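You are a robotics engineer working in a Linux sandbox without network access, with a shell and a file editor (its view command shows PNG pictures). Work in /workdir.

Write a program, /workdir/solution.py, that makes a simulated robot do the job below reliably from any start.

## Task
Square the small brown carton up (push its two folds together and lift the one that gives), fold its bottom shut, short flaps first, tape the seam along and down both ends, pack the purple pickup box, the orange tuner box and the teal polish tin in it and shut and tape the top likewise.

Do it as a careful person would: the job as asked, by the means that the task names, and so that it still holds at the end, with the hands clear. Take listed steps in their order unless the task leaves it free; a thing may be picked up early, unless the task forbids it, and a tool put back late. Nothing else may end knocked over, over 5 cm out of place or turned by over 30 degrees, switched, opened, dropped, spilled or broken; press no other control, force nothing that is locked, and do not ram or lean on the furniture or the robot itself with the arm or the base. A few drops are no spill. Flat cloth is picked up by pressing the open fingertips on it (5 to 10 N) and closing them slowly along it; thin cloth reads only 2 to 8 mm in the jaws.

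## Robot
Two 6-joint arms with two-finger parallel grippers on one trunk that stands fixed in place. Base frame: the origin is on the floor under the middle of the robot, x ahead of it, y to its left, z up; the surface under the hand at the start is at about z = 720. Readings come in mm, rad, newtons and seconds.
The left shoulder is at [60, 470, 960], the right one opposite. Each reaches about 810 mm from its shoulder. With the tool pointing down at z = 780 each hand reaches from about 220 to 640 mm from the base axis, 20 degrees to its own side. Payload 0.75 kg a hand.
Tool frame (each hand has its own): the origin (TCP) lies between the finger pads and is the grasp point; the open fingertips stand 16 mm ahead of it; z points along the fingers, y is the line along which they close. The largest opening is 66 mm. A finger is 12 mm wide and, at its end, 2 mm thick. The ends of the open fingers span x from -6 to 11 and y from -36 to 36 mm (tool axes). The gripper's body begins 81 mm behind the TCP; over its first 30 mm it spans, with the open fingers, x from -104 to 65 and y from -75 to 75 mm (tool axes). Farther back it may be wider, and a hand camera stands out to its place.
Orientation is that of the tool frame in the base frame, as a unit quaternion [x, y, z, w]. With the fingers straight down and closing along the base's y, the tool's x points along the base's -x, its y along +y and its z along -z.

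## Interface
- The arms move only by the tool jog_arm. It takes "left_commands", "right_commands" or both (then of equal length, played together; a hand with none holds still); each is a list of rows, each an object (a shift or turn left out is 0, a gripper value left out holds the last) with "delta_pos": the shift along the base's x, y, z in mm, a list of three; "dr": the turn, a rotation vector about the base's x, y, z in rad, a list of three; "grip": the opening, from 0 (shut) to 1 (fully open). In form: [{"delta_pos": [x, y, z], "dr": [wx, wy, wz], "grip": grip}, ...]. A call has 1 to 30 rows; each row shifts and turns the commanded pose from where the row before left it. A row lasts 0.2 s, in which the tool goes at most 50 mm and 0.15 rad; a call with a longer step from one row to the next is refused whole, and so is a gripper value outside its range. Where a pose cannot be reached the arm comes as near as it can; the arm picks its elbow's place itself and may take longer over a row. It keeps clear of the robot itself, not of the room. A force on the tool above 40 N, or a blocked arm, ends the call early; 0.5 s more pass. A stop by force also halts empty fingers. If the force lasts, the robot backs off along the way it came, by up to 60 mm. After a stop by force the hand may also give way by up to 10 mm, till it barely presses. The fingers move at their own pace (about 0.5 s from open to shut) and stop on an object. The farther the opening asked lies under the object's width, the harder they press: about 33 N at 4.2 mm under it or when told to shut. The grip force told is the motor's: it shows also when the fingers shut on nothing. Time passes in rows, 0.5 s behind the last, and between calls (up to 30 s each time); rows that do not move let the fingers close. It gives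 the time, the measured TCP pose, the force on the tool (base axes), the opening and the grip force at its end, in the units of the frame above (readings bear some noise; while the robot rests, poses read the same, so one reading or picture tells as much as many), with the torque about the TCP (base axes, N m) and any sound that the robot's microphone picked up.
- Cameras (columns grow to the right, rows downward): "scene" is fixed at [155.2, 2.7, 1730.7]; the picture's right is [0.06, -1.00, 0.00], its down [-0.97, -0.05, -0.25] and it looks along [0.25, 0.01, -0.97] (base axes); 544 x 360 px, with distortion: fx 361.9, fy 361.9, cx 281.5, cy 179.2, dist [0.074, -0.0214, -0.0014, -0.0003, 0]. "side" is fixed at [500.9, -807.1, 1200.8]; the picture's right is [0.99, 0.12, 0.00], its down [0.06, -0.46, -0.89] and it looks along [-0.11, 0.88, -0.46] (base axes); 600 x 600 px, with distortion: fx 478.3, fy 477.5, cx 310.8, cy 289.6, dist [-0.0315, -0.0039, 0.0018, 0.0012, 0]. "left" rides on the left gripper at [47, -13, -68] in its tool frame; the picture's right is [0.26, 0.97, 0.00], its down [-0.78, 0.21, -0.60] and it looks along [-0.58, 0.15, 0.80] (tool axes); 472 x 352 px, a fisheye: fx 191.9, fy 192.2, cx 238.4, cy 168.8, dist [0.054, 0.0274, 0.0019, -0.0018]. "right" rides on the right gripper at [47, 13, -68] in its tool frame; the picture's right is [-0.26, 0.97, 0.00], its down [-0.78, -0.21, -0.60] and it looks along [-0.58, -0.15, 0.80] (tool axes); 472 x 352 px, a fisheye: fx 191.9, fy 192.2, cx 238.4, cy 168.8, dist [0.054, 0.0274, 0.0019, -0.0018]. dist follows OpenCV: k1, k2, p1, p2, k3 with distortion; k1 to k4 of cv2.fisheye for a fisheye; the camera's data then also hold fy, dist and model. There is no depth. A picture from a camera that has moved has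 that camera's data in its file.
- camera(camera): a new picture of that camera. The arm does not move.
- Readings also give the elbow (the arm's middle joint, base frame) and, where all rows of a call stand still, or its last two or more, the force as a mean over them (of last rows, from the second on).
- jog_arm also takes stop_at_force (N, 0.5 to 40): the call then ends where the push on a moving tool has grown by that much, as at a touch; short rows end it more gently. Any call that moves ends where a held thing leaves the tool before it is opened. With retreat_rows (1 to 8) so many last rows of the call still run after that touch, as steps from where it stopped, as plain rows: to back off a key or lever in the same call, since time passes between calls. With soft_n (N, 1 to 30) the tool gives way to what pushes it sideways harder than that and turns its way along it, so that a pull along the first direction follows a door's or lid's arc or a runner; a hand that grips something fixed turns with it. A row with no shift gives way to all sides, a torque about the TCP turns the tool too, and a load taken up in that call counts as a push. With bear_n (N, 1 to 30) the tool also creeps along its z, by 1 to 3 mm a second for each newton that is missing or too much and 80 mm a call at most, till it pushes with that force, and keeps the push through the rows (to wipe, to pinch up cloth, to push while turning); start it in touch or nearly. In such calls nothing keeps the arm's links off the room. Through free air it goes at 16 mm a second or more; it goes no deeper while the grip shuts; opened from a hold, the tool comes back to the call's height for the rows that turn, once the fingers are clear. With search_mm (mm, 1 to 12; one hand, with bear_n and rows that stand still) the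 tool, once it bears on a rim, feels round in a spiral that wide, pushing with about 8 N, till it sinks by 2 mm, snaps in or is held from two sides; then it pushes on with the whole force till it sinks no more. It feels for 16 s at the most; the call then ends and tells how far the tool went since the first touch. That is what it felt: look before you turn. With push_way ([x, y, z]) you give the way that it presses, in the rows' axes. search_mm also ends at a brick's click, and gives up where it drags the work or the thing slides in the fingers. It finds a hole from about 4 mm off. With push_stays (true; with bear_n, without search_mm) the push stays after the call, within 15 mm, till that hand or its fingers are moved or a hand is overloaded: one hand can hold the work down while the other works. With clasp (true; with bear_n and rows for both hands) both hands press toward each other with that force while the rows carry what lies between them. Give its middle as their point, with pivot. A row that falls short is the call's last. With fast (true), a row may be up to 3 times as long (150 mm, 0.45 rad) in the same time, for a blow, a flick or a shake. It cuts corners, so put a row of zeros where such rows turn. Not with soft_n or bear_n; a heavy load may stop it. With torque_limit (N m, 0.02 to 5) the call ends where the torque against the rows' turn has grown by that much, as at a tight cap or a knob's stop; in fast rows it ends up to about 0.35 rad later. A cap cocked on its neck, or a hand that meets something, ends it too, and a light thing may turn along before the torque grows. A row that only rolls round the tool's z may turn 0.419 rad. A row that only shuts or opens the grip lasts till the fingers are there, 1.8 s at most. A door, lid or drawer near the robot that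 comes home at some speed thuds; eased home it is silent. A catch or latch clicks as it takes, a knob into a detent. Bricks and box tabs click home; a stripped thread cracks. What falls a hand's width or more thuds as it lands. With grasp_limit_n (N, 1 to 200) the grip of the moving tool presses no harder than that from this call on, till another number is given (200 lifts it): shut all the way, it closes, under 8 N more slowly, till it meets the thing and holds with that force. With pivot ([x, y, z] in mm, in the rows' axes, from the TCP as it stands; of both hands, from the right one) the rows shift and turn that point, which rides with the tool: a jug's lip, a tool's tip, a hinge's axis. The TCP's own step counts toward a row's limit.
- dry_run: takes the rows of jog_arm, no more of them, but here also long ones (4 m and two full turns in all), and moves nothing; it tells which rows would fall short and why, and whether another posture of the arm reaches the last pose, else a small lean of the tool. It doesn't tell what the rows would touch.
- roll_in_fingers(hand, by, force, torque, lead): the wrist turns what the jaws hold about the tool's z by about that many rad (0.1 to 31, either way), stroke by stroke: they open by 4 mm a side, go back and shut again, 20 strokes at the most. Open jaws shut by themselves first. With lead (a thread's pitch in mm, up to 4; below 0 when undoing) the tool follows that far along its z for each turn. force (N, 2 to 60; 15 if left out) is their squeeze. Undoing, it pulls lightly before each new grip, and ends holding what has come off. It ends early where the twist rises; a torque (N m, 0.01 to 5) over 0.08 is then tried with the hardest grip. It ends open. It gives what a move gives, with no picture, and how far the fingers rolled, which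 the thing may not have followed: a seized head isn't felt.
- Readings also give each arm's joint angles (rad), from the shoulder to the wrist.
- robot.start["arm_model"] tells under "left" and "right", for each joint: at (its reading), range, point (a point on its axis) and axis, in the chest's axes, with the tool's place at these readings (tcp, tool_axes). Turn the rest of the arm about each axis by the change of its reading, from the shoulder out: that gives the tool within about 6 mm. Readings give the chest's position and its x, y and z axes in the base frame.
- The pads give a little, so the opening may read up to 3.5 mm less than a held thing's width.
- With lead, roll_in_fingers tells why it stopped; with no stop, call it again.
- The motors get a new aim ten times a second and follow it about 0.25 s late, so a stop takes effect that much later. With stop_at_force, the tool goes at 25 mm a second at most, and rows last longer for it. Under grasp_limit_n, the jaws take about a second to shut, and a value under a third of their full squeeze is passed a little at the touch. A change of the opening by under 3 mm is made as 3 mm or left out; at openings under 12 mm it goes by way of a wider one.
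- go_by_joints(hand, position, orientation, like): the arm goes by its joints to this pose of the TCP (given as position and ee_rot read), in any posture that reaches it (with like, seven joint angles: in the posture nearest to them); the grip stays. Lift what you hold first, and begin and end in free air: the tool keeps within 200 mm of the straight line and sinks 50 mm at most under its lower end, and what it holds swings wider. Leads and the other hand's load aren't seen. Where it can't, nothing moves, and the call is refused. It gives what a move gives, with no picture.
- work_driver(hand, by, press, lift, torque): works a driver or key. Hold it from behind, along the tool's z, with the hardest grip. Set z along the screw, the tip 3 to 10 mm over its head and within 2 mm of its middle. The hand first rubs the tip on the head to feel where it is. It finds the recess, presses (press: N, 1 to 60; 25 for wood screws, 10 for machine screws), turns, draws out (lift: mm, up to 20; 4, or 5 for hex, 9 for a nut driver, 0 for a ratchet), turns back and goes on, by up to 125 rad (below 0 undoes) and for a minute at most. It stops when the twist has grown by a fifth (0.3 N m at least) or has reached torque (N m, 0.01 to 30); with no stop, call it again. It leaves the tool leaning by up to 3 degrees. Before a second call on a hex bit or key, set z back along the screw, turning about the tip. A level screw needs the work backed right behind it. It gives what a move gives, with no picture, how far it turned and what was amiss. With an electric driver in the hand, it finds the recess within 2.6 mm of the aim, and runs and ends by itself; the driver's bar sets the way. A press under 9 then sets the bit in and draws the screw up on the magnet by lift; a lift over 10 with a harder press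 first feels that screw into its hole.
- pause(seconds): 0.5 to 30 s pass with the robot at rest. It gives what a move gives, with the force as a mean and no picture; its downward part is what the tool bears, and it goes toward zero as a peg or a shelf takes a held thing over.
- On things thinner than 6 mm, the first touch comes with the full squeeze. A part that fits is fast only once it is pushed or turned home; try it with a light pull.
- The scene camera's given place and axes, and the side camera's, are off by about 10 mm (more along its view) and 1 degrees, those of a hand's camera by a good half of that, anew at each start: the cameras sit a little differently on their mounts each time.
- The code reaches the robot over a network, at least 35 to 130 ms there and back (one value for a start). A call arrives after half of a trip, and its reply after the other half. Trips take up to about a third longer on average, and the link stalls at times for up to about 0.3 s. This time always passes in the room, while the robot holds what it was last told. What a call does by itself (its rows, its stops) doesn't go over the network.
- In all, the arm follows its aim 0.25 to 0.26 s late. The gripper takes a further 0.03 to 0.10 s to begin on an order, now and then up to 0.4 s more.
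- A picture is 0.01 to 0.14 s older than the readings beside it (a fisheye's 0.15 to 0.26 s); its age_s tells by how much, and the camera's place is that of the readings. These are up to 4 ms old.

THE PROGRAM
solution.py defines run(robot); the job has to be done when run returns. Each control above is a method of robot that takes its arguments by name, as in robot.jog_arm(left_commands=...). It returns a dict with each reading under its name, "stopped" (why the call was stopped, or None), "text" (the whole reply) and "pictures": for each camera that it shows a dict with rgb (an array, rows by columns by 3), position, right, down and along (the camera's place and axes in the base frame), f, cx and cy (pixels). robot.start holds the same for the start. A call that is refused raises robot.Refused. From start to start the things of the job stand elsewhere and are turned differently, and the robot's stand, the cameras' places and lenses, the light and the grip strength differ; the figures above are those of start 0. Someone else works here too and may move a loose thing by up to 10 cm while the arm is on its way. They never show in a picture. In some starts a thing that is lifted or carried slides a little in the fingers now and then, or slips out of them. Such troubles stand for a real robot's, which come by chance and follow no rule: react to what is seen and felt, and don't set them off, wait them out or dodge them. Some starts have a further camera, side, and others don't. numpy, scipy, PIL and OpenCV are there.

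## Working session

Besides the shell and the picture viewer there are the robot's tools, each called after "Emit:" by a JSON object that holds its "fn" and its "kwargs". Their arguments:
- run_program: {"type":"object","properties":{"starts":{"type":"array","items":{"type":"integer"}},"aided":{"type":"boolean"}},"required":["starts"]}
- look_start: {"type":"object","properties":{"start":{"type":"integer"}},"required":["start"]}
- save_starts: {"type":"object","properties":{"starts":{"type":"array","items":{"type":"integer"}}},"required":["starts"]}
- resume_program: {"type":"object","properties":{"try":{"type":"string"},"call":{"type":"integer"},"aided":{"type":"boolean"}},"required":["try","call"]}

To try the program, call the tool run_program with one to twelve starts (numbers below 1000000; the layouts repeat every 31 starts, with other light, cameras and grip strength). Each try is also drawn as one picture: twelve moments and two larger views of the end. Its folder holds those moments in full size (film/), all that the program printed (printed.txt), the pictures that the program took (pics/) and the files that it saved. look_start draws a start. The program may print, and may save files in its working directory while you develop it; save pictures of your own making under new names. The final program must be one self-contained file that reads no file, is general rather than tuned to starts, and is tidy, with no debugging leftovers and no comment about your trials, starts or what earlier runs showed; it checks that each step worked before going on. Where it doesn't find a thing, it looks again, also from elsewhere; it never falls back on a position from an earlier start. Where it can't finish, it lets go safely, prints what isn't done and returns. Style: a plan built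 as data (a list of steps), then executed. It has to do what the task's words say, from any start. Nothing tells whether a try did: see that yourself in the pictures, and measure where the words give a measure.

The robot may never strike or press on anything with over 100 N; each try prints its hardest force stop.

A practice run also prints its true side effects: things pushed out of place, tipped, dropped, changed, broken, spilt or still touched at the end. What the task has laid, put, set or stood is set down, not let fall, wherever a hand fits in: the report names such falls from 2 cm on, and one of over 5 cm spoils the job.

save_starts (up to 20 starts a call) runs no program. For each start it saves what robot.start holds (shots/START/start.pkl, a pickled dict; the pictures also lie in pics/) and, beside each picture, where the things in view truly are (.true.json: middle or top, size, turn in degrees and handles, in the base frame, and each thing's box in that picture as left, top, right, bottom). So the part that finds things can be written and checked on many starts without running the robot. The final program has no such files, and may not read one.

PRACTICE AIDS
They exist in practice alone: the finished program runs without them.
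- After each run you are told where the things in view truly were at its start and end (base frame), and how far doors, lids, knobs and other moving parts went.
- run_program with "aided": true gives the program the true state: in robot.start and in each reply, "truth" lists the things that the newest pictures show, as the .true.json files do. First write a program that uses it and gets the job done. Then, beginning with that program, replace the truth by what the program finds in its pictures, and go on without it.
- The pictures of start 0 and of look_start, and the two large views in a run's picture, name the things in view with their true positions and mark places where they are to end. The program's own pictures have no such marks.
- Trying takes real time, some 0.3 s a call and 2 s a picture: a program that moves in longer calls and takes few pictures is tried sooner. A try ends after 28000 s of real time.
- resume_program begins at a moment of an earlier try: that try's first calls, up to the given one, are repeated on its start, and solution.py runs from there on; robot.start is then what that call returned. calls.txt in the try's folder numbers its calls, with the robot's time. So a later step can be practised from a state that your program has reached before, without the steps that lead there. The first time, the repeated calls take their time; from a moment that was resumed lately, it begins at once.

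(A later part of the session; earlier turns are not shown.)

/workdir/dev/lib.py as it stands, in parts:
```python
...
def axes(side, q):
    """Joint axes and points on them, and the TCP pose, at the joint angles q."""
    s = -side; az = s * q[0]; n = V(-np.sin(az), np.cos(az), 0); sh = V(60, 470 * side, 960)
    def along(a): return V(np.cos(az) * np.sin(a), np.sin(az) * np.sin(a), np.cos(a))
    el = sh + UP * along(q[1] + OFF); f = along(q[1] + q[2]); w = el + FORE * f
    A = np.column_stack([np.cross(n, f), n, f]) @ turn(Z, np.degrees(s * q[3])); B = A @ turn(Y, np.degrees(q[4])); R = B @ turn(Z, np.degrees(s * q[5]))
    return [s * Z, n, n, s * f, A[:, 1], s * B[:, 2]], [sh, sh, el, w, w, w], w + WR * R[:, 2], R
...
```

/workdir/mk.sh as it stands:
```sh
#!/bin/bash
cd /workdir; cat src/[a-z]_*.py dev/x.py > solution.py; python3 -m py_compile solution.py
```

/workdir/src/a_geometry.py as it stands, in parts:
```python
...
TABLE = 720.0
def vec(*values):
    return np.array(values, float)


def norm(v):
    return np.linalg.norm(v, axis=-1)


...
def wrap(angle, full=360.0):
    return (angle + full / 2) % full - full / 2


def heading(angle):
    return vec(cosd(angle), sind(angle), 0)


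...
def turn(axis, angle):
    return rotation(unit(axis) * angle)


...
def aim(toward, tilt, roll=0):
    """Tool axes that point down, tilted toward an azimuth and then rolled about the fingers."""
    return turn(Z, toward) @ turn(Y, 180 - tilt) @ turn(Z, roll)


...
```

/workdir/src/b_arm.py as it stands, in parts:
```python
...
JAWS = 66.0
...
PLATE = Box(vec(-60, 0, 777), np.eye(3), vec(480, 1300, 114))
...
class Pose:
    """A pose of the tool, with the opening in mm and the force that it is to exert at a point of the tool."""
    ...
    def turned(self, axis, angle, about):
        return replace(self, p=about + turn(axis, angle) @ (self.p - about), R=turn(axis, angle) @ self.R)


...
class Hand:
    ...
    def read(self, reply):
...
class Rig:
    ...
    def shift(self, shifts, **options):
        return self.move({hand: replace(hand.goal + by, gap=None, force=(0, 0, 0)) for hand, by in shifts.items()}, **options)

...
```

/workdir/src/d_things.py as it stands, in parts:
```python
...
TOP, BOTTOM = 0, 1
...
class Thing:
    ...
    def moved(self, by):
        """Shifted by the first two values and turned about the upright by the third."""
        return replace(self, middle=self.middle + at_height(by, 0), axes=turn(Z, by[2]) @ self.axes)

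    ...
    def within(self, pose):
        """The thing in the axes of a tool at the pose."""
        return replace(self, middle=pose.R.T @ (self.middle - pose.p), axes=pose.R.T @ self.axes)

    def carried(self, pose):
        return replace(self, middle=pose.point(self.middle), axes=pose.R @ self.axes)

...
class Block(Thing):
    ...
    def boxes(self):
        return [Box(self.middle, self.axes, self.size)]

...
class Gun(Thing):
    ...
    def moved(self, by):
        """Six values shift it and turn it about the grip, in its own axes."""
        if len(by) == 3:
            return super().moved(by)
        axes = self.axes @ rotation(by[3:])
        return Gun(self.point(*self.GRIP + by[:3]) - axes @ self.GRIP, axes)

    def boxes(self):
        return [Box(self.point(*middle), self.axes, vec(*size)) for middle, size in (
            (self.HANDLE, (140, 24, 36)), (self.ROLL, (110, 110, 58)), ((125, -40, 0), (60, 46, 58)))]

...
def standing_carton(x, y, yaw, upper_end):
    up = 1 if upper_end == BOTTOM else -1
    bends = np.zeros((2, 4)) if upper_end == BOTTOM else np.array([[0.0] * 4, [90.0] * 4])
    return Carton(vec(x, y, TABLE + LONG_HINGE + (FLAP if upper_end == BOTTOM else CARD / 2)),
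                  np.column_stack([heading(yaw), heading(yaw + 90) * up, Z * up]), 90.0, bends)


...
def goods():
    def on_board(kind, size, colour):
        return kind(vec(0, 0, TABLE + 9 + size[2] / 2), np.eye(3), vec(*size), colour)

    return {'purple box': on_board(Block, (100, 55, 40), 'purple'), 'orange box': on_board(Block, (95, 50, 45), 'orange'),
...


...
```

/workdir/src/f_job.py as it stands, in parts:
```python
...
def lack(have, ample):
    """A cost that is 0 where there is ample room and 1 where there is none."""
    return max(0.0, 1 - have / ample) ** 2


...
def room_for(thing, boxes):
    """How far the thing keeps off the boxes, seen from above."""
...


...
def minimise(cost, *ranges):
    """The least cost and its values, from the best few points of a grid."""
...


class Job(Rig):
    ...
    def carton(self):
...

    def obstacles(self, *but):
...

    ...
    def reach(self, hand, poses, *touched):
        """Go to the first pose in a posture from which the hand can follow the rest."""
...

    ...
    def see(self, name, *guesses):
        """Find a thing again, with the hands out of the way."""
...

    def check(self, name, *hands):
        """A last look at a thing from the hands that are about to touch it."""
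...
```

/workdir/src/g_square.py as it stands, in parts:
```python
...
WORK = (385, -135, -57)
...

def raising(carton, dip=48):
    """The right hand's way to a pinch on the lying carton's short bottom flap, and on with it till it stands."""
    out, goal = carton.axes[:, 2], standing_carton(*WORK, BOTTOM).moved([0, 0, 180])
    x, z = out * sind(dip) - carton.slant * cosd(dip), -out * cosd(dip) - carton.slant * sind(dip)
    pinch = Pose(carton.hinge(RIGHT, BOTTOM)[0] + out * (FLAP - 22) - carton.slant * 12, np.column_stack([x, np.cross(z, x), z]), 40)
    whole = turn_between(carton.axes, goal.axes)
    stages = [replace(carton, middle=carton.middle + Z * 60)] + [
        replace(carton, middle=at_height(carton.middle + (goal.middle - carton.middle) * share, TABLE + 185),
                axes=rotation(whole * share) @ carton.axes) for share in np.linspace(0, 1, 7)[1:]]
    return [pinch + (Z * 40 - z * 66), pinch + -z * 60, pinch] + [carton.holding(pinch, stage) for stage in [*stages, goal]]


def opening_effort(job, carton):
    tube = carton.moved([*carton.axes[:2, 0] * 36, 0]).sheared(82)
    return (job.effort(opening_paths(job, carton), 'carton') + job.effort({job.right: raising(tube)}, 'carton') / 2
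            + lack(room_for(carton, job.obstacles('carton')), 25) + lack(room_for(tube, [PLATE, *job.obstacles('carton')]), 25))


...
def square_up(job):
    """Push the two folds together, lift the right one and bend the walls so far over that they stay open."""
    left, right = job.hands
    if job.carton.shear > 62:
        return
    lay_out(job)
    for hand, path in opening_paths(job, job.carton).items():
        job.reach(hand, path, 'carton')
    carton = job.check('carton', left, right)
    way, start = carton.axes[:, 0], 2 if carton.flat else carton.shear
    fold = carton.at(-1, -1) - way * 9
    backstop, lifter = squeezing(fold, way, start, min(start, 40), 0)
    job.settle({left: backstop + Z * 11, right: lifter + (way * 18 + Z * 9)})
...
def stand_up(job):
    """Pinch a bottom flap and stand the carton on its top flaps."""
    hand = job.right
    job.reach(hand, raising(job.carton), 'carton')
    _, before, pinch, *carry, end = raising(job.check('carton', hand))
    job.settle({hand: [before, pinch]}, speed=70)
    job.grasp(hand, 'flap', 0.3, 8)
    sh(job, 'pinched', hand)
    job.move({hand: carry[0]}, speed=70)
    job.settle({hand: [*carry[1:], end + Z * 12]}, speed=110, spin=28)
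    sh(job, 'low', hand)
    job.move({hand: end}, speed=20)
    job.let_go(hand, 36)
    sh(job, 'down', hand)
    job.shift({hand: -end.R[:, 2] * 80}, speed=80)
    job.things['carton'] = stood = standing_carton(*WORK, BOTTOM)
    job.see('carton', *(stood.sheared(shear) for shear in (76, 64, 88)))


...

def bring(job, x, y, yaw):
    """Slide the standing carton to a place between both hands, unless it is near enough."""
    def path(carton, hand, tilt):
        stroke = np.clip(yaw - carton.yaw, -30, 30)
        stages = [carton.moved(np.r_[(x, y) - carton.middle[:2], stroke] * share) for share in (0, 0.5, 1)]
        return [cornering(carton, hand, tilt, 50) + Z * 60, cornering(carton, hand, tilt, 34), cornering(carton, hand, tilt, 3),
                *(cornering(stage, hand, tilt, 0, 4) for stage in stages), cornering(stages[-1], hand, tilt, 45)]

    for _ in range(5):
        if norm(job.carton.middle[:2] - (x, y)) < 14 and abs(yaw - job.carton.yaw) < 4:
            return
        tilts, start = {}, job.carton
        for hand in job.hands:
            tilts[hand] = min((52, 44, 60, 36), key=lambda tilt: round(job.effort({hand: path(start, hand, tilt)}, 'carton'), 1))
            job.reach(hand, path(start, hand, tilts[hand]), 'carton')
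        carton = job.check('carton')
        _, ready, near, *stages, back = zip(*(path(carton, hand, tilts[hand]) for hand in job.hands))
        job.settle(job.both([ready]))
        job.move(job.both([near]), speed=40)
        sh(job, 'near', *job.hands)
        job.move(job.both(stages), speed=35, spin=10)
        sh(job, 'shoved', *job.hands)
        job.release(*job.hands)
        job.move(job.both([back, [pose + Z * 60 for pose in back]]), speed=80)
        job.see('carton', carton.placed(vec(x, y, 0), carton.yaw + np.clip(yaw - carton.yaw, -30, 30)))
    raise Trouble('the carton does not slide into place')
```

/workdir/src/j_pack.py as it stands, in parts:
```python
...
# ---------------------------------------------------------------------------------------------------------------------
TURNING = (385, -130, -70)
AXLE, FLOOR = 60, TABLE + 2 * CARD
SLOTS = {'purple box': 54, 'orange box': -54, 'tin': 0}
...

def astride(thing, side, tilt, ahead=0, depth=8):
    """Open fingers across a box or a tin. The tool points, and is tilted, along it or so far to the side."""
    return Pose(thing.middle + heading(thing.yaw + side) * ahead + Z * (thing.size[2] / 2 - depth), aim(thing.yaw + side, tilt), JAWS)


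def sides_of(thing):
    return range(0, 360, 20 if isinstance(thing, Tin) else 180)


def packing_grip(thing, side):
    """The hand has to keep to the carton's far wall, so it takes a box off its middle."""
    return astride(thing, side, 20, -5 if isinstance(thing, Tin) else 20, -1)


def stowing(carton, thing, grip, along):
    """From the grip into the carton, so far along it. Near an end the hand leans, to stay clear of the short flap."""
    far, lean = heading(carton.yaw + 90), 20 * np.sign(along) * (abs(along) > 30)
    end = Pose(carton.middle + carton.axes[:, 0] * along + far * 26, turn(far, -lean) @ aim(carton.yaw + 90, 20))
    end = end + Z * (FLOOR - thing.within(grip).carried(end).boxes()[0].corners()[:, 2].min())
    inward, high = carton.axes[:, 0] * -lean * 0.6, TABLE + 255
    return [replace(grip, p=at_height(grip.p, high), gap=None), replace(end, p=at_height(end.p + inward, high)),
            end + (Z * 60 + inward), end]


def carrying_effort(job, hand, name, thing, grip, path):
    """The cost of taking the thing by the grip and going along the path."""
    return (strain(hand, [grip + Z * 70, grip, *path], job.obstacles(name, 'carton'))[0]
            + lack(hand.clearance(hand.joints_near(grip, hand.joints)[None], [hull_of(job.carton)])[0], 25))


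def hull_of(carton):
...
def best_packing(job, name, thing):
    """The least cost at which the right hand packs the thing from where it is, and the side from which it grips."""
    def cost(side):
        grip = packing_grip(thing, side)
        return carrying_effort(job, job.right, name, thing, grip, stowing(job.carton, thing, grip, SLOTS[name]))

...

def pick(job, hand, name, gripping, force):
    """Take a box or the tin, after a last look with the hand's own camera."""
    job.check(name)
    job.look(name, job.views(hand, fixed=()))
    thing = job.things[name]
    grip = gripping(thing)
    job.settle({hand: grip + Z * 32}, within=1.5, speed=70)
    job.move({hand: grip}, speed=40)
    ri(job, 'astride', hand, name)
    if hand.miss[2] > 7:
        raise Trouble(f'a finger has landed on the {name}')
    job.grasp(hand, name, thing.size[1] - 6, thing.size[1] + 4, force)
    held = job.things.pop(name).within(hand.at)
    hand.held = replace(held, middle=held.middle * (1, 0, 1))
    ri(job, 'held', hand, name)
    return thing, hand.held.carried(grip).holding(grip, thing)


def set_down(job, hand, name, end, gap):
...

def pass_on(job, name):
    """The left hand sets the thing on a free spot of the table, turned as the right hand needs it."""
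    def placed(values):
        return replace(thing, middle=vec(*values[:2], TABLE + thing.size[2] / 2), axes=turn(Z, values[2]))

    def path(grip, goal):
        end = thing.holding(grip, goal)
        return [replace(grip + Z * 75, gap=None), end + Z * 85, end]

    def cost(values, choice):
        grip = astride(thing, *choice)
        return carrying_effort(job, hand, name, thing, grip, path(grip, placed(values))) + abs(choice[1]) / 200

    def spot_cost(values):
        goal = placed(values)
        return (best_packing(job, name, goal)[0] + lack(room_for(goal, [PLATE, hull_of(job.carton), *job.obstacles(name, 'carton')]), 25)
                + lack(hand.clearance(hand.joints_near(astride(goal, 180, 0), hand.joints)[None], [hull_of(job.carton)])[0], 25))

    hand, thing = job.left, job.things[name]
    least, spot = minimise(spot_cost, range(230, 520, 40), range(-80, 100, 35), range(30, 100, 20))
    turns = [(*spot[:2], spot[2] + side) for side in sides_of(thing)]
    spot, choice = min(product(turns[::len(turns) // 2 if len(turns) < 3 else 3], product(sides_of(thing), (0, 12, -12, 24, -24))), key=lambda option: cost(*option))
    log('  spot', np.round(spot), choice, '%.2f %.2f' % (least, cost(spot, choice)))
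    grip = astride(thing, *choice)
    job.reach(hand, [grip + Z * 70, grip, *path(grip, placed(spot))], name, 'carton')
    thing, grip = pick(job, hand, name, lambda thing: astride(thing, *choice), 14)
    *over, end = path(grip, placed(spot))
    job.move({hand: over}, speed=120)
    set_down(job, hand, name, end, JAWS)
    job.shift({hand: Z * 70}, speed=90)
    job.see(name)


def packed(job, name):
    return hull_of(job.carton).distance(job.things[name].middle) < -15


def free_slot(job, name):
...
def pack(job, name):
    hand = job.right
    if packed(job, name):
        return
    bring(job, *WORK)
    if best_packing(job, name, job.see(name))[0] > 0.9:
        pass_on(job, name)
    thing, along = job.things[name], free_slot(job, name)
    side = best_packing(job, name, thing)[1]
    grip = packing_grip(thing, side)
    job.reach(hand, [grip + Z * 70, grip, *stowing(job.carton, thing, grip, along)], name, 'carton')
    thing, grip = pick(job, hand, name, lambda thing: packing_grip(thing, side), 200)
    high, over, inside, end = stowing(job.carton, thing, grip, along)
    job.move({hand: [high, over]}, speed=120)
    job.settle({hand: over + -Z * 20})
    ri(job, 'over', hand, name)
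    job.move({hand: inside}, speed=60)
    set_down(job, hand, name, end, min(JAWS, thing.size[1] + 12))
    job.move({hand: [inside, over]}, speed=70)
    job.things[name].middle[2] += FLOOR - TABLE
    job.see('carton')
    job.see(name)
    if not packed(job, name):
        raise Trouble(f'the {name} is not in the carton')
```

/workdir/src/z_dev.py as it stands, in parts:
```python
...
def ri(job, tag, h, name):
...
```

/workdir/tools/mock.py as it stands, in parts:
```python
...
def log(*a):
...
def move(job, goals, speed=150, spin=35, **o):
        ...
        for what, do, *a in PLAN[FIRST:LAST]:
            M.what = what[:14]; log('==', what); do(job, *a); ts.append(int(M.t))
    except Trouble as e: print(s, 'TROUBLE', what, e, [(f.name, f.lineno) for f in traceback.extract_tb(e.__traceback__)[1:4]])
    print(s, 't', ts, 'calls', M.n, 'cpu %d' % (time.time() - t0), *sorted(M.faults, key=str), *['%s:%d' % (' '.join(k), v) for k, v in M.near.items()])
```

View /workdir/view/m.png

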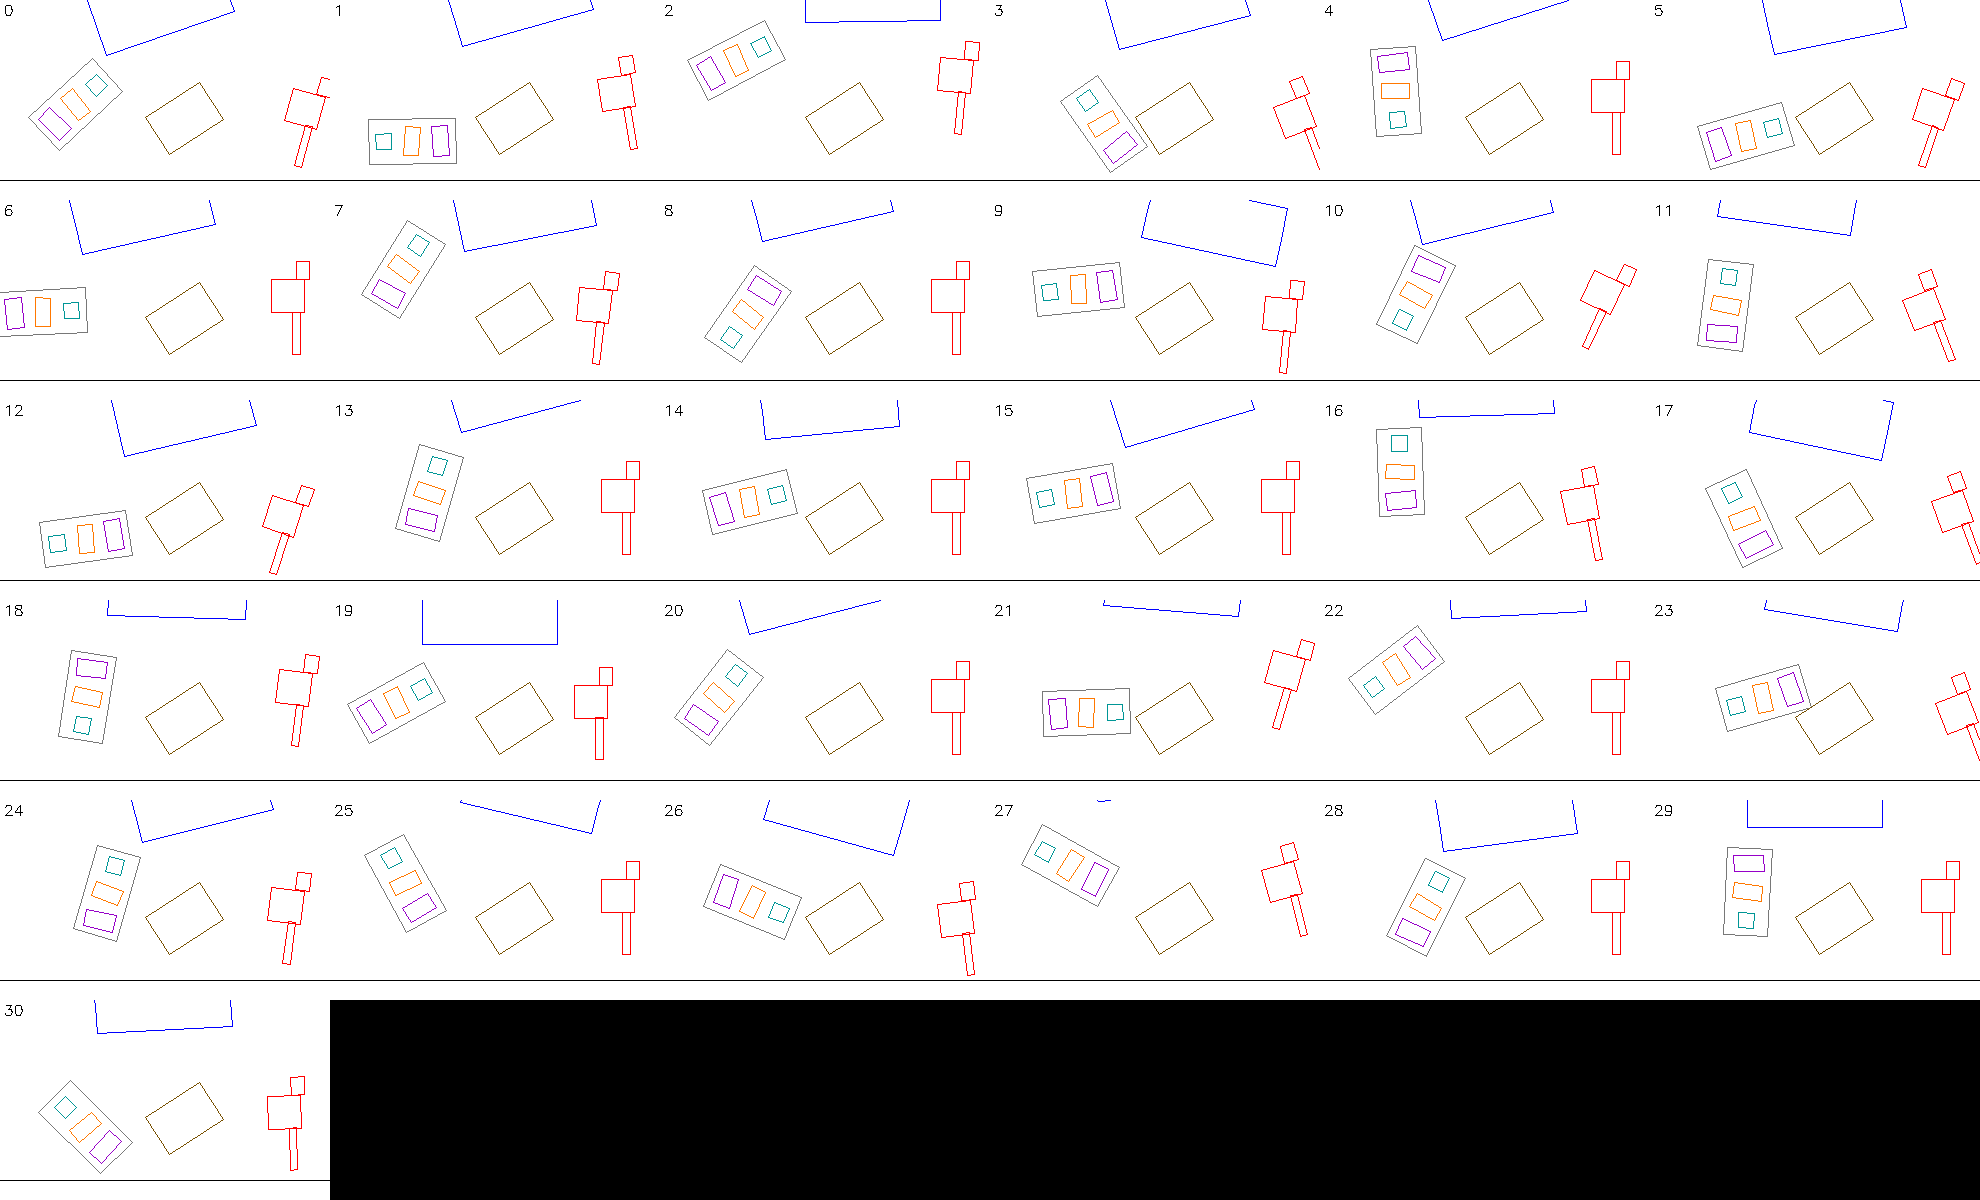

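```bash
cd /workdir && python3 - <<'EOF'
p='/workdir/src/j_pack.py'; s=open(p).read()
s=s.replace("TURNING = (385, -130, -70)","TURNING, PACKING = (385, -125, -70), (412, -200, -52)")
a=s.index('def astride'); b=s.index('def sides_of')
s=s[:a]+'''def astride(thing, side, tilt, lean=0, ahead=0, depth=8):
    """Open fingers across a box or a tin. The tool is tilted along it, or so far to the side of that, and leans across."""
    way = heading(thing.yaw + side)
    return Pose(thing.middle + way * ahead + Z * (thing.size[2] / 2 - depth), turn(way, lean) @ aim(thing.yaw + side, tilt), JAWS)


'''+s[b:]
s=s.replace("return astride(thing, side, 20, -5 if","return astride(thing, side, 20, 0, -5 if")
s=s.replace("job.obstacles(name, 'carton'))[0]","job.obstacles(name, 'carton', *(other for other in SLOTS if packed(job, other))))[0]")
s=s.replace('''    held = job.things.pop(name).within(hand.at)
    hand.held = replace(held, middle=held.middle * (1, 0, 1))
    ri(job, 'held', hand, name)
    return thing, hand.held.carried(grip).holding(grip, thing)
''','''    held = job.things.pop(name).within(hand.at)
    hand.held = replace(held, middle=held.middle * (1, 0, 1), axes=thing.within(level).axes)
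    ri(job, 'held', hand, name)
''')
s=s.replace('''def pick(job, hand, name, gripping, force):
    """Take a box or the tin, after a last look with the hand's own camera."""''','''def pick(job, hand, name, gripping, force, lean=0):
    """Take a box or the tin, after a last look with the hand's own camera. Leaning pads bring it into line with them."""''')
s=s.replace('''    grip = gripping(thing)
''','''    level = gripping(thing)
    grip = leaning(level, lean)
''')
a=s.index('def astride'); b=s.index('def sides_of')
s=s[:a]+'''def astride(thing, side, tilt, ahead=0, depth=8):
    """Open fingers across a box or a tin, with the tool tilted along it or so far to the side of that."""
    return Pose(thing.middle + heading(thing.yaw + side) * ahead + Z * (thing.size[2] / 2 - depth), aim(thing.yaw + side, tilt), JAWS)


def leaning(grip, lean):
    return grip.turned(np.cross(grip.R[:, 1], Z), lean, grip.p - Z * 8)


def holding(held, thing):
    """The hand's pose that brings the thing in it to this place."""
    R = thing.axes @ held.axes.T
    return Pose(thing.middle - R @ held.middle, R)


'''+s[b:]
s=s.replace("return astride(thing, side, 20, 0, -5 if","return astride(thing, side, 20, -5 if")
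s=s.replace('''def stowing(carton, thing, grip, along):''','''def stowing(carton, held, grip, along):''').replace("thing.within(grip).carried(end).boxes()","held.carried(end).boxes()")
s=s.replace("stowing(job.carton, thing, grip, SLOTS[name])","stowing(job.carton, thing.within(grip), grip, SLOTS[name])")
s=s.replace("def carrying_effort(job, hand, name, thing, grip, path):","def carrying_effort(job, hand, name, grip, path):").replace("carrying_effort(job, job.right, name, thing, grip,","carrying_effort(job, job.right, name, grip,")
s=s.replace("[grip + Z * 70, grip, *path], job.obst","[grip + Z * 60, grip, *path], job.obst")
a=s.index('def pass_on'); b=s.index('def packed')
s=s[:a]+'''def pass_on(job, name):
    """The left hand sets the thing on a free spot of the table, turned as the right hand needs it."""
    def placed(x, y, yaw):
        return replace(thing, middle=vec(x, y, TABLE + thing.size[2] / 2), axes=turn(Z, yaw))

    def path(grip, held, goal):
        return [replace(grip + Z * 62, gap=None), holding(held, goal) + Z * 75, holding(held, goal)]

    def spot_cost(values):
        goal = placed(*values)
        return (best_packing(job, name, goal)[0] + carrying_effort(job, hand, name, astride(goal, 180, 0), [])
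                + lack(room_for(goal, [PLATE, hull_of(job.carton), *job.obstacles(name, 'carton')]), 25))

    def cost(choice):
        yaw, side, tilt, lean = choice
        level = astride(thing, side, tilt)
        grip, goal = leaning(level, lean), placed(x, y, yaw)
        return (carrying_effort(job, hand, name, grip, path(grip, thing.within(level), goal))
                + abs(tilt) / 200 + abs(lean) / 30 + abs(wrap(yaw - thing.yaw)) / 3000)

    hand, thing = job.left, job.things[name]
    least, (x, y, yaw) = minimise(spot_cost, range(250, 440, 45), range(-60, 100, 35), (50, 75))
    yaws, leans = (range(0, 360, 60), [0]) if isinstance(thing, Tin) else ((yaw, yaw + 180), (0, 6, -6, 12, -12))
    yaw, side, tilt, lean = choice = min(product(yaws, sides_of(thing), (0, 12, -12, 24, -24), leans), key=cost)
    log('  spot', np.round([x, y, yaw]), choice[1:], '%.2f %.2f' % (least, cost(choice)))
    level = astride(thing, side, tilt)
    grip = leaning(level, lean)
    job.reach(hand, [grip + Z * 60, grip, *path(grip, thing.within(level), placed(x, y, yaw))], name, 'carton')
    pick(job, hand, name, lambda thing: astride(thing, side, tilt), 14, lean)
    *over, end = path(hand.goal, hand.held, placed(x, y, yaw))
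    job.move({hand: over}, speed=120)
    set_down(job, hand, name, end, JAWS)
    job.shift({hand: Z * 60}, speed=90)
    job.see(name)


'''+s[b:]
s=s.replace("    bring(job, *WORK)\n","    bring(job, *PACKING)\n")
s=s.replace('''    job.reach(hand, [grip + Z * 70, grip, *stowing(job.carton, thing, grip, along)], name, 'carton')
    thing, grip = pick(job, hand, name, lambda thing: packing_grip(thing, side), 200)
    high, over, inside, end = stowing(job.carton, thing, grip, along)''','''    job.reach(hand, [grip + Z * 60, grip, *stowing(job.carton, thing.within(grip), grip, along)], 'carton', *SLOTS)
    pick(job, hand, name, lambda thing: packing_grip(thing, side), 200)
    high, over, inside, end = stowing(job.carton, hand.held, hand.goal, along)''')
open(p,'w').write(s)
p='/workdir/src/g_square.py'; s=open(p).read()
s=s.replace('''def bring(job, x, y, yaw):
    """Slide the standing carton to a place between both hands, unless it is near enough."""''','''def site(job, x, y, yaw):
    """A place for the standing carton, shifted sideways as far as the things beside it call for."""
    def cost(shift):
        return lack(room_for(standing_carton(x, y + shift, yaw, TOP), job.obstacles('carton', *goods())), 36) + abs(shift) / 120

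    return x, y + min(range(-30, 61, 5), key=cost), yaw


def bring(job, *place):
    """Slide the standing carton to a place between both hands, unless it is near enough."""''')
s=s.replace('''    for _ in range(5):
        if norm(job.carton.middle[:2] - (x, y)) < 14''','''    x, y, yaw = site(job, *place)
    for _ in range(5):
        if norm(job.carton.middle[:2] - (x, y)) < 14''')
s=s.replace("def raising(carton, dip=48):","def raising(job, carton, dip=48):").replace("standing_carton(*WORK, BOTTOM).moved([0, 0, 180])","standing_carton(*job.work, BOTTOM).moved([0, 0, 180])")
s=s.replace("raising(tube)","raising(job, tube)").replace("raising(job.carton)","raising(job, job.carton)").replace("raising(job.check(","raising(job, job.check(")
s=s.replace("stood = standing_carton(*WORK, BOTTOM)","stood = standing_carton(*job.work, BOTTOM)")
s=s.replace("    left, right = job.hands\n    if job.carton.shear > 62:","    left, right = job.hands\n    job.work = site(job, *WORK)\n    if job.carton.shear > 62:")
open(p,'w').write(s)
p='/workdir/src/h_flaps.py'; s=open(p).read()
s=s.replace("standing_carton(*WORK, BOTTOM)","standing_carton(*site(job, *WORK), BOTTOM)")
open(p,'w').write(s)
p='/workdir/tools/mock.py'; s=open(p).read()
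s=s.replace("10: _t,","10: standing_carton(*TURNING, TOP),")
open(p,'w').write(s)
EOF
cat > tools/mockall.sh <<'EOF'
#!/bin/bash
cd /workdir; (python3 tools/mock.py $V $(seq 0 15) > /tmp/a.txt 2>&1 & python3 tools/mock.py $V $(seq 16 30) > /tmp/b.txt 2>&1; wait); cat /tmp/a.txt /tmp/b.txt
EOF
chmod +x tools/mockall.sh; sed -i "s/M.what = what\[:14\]/M.what = str(PLAN.index((what, do, *a)))/; s/print(s, 't', ts, 'calls', M.n, 'cpu %d' % (time.time() - t0),/print(s, '|', ts[-1:], /" tools/mock.py
./mk.sh; V=-v A=9 B=13 tools/mockall.sh | grep -v "^    \(held\|low\|down\|open\|astride\|over\|rolled\|==\|near\|shoved\|lifted\|eased\)" | sed 's/12 [lr] things \[[0-9]*\]:-\?[0-9]//g; s/   spot//; s/clasped//; s/\.\([] ]\)/\1/g' | awk '{printf "%s", $0} /\|/ {print ""}' | tr -s ' ' | cut -c1-300
```

```text
 (-15, 54) [295 10 50] (0, 0, 0) 0.00 0.13 [295 10 50] (0, 0, 0) 0.00 0.03 [295 45 60] (0, 0, 0) 0.00 0.010 | [263] 
 (-15, 48) [295 -25 218] (0, 0, 0) 0.00 0.14 [295 -25 218] (0, 0, 0) 0.00 0.04 [295 10 180] (60, 0, 0) 0.01 0.001 | [284] 
 (-15, 54) [295 10 50] (0, 0, 0) 0.00 0.14 [295 10 50] (0, 12, 0) 0.00 0.12 [295 45 300] (300, 24, 0) 0.00 0.322 | [267] 
 (-15, 48) [272 -56 164] (180, 0, 0) 1.62 0.36 [436 19 120] (180, 12, 0) 1.50 0.063 | [245] 
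 (-15, 54) [295 10 230] (0, 0, 0) 0.00 0.17 [295 10 230] (180, 0, 0) 0.00 0.04 [295 45 300] (0, 0, 0) 0.00 0.014 | [272] 
 (15, 60) [272 -51 -6] (0, 0, 0) 0.47 0.19 [272 -47 -3] (0, 0, 0) 0.17 0.045 | [243] 9 r things [52]:0 
 (-15, 54) [295 10 50] (0, 0, 0) 0.00 0.14 [295 10 50] (0, 0, 0) 0.00 0.04 [295 45 0] (0, 0, 0) 0.00 0.006 | [265] 
7 TROUBLE turn the carton over the right hand has no room for its next move [('turn_over', 35), ('reach', 92)]7 | []
 (-15, 54) [295 10 230] (0, 0, 0) 0.00 0.13 [295 10 230] (0, 0, 0) 0.00 0.03 [295 45 240] (0, 0, 0) 0.00 0.008 | [285] 
 (-15, 54) [295 10 230] (0, -12, 0) 0.00 0.22 [295 10 230] (0, 0, 0) 0.00 0.04 [295 45 180] (0, 0, 0) 0.00 0.009 | [284] 
 (-15, 54) [295 10 230] (180, -12, -6) 0.00 0.74 [295 10 230] (0, 0, 0) 0.00 0.03 [295 45 240] (0, 0, 0) 0.00 0.0010 | [278] 9 r things [38]:-9 9 r things [39]:-5 
 (-15, 54) [295 10 50] (0, 0, 0) 0.00 0.14 [295 10 50] (0, 0, 0) 0.00 0.04 [295 45 60] (0, 0, 0) 0.00 0.0111 | [267] 9 r things [38]:0 9 r things [39]:0 9 r things [41]:0 9 r things [48]:2 9 r things [50]:2 9 r things [52]:-8 
 (-15, 48) [295 -25 214] (0, 0, 0) 0.02 0.14 [295 -25 214] (0, 0, 0) 0.00 0.04 [301 -8 180] (60, 0, 0) 0.17 0.0012 | [282] 
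 (-15, 54) [295 10 50] (0, 0, 0) 0.00 0.14 [295 10 50] (0, 0, 0) 0.00 0.03 [295 45 60] (260, 12, 0) 0.00 0.1213 | [270] 
 (-15, 54) [295 10 50] (0, 0, 0) 0.00 0.14 [295 10 50] (0, 0, 0) 0.00 0.04 [295 45 0] (0, 0, 0) 0.00 0.0014 | [267] 
 (-15, 54) [295 10 230] (180, 0, 0) 0.00 0.14 [295 10 230] (0, 0, 0) 0.00 0.04 [295 45 180] (0, 0, 0) 0.00 0.0015 | [281] 
16 TROUBLE turn the carton over the right hand has no room for its next move [('turn_over', 35), ('reach', 92)]16 | []
 (0, 48) [295 -25 34] (180, 0, 0) 0.00 0.16 [295 -25 38] (0, 0, 0) 0.00 0.05 [413 36 120] (180, 0, 0) 0.03 0.0117 | [266] 
 (-15, 54) [295 10 230] (180, -12, 0) 0.00 0.22 [295 10 230] (0, 0, 0) 0.00 0.03 [295 45 240] (0, 0, 0) 0.00 0.0118 | [272] 
19 TROUBLE turn the carton over the right hand has no room for its next move [('turn_over', 35), ('reach', 92)]19 | []
 (-15, 54) [295 10 50] (180, 0, 0) 0.00 0.13 [295 10 50] (0, 0, 0) 0.00 0.03 [295 45 60] (0, 0, 0) 0.00 0.0020 | [271] 
 (-15, 54) [278 -8 91] (0, 0, 0) 0.02 0.16 [284 1 274] (0, 0, 0) 0.04 0.0721 | [248] 
 (-15, 54) [295 10 230] (0, -12, 12) 0.00 1.27 [295 10 230] (0, 0, 0) 0.00 0.03 [295 45 240] (0, 0, 0) 0.00 0.0122 | [279] 
 (-15, 54) [295 -25 230] (0, -12, 12) 0.00 1.03 [295 -25 230] (0, 0, 0) 0.00 0.04 [295 45 180] (0, 0, 0) 0.00 0.0123 | [284] 
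 (0, 54) [295 10 75] (0, 0, 0) 0.00 0.13 [295 10 50] (0, 0, 0) 0.00 0.03 [295 36 60] (40, -24, 0) 0.00 0.1324 | [274] 
 (-15, 54) [295 10 50] (180, 0, 0) 0.00 0.15 [295 10 50] (0, 0, 0) 0.00 0.05 [295 45 120] (220, 0, 0) 0.00 0.0025 | [272] 
 (-15, 54) [295 -25 38] (0, 0, 0) 0.00 0.15 [295 -25 38] (0, 0, 0) 0.00 0.05 [306 10 0] (0, 0, 0) 0.00 0.0126 | [267] 
 (-15, 54) [295 10 230] (180, 0, 0) 0.00 0.22 [295 10 230] (180, 0, 0) 0.00 0.07 [295 45 180] (60, -12, 0) 0.00 0.0727 | [270] 
 (-15, 48) [295 10 50] (0, 0, 0) 0.00 0.13 [295 10 50] (0, 0, 0) 0.00 0.03 [295 45 60] (40, -12, 0) 0.00 0.0628 | [272] 
 (-15, 54) [295 10 230] (180, -24, 0) 0.00 0.34 [295 10 230] (180, 0, 0) 0.00 0.04 [295 36 240] (0, 0, 0) 0.00 0.0129 | [271] 
 (-25, 48) [362 14 208] (180, 0, 0) 0.01 0.15 [295 -25 211] (180, 0, 0) 0.01 0.05 [396 45 120] (40, 0, 0) 0.00 0.0030 | [268] 
```

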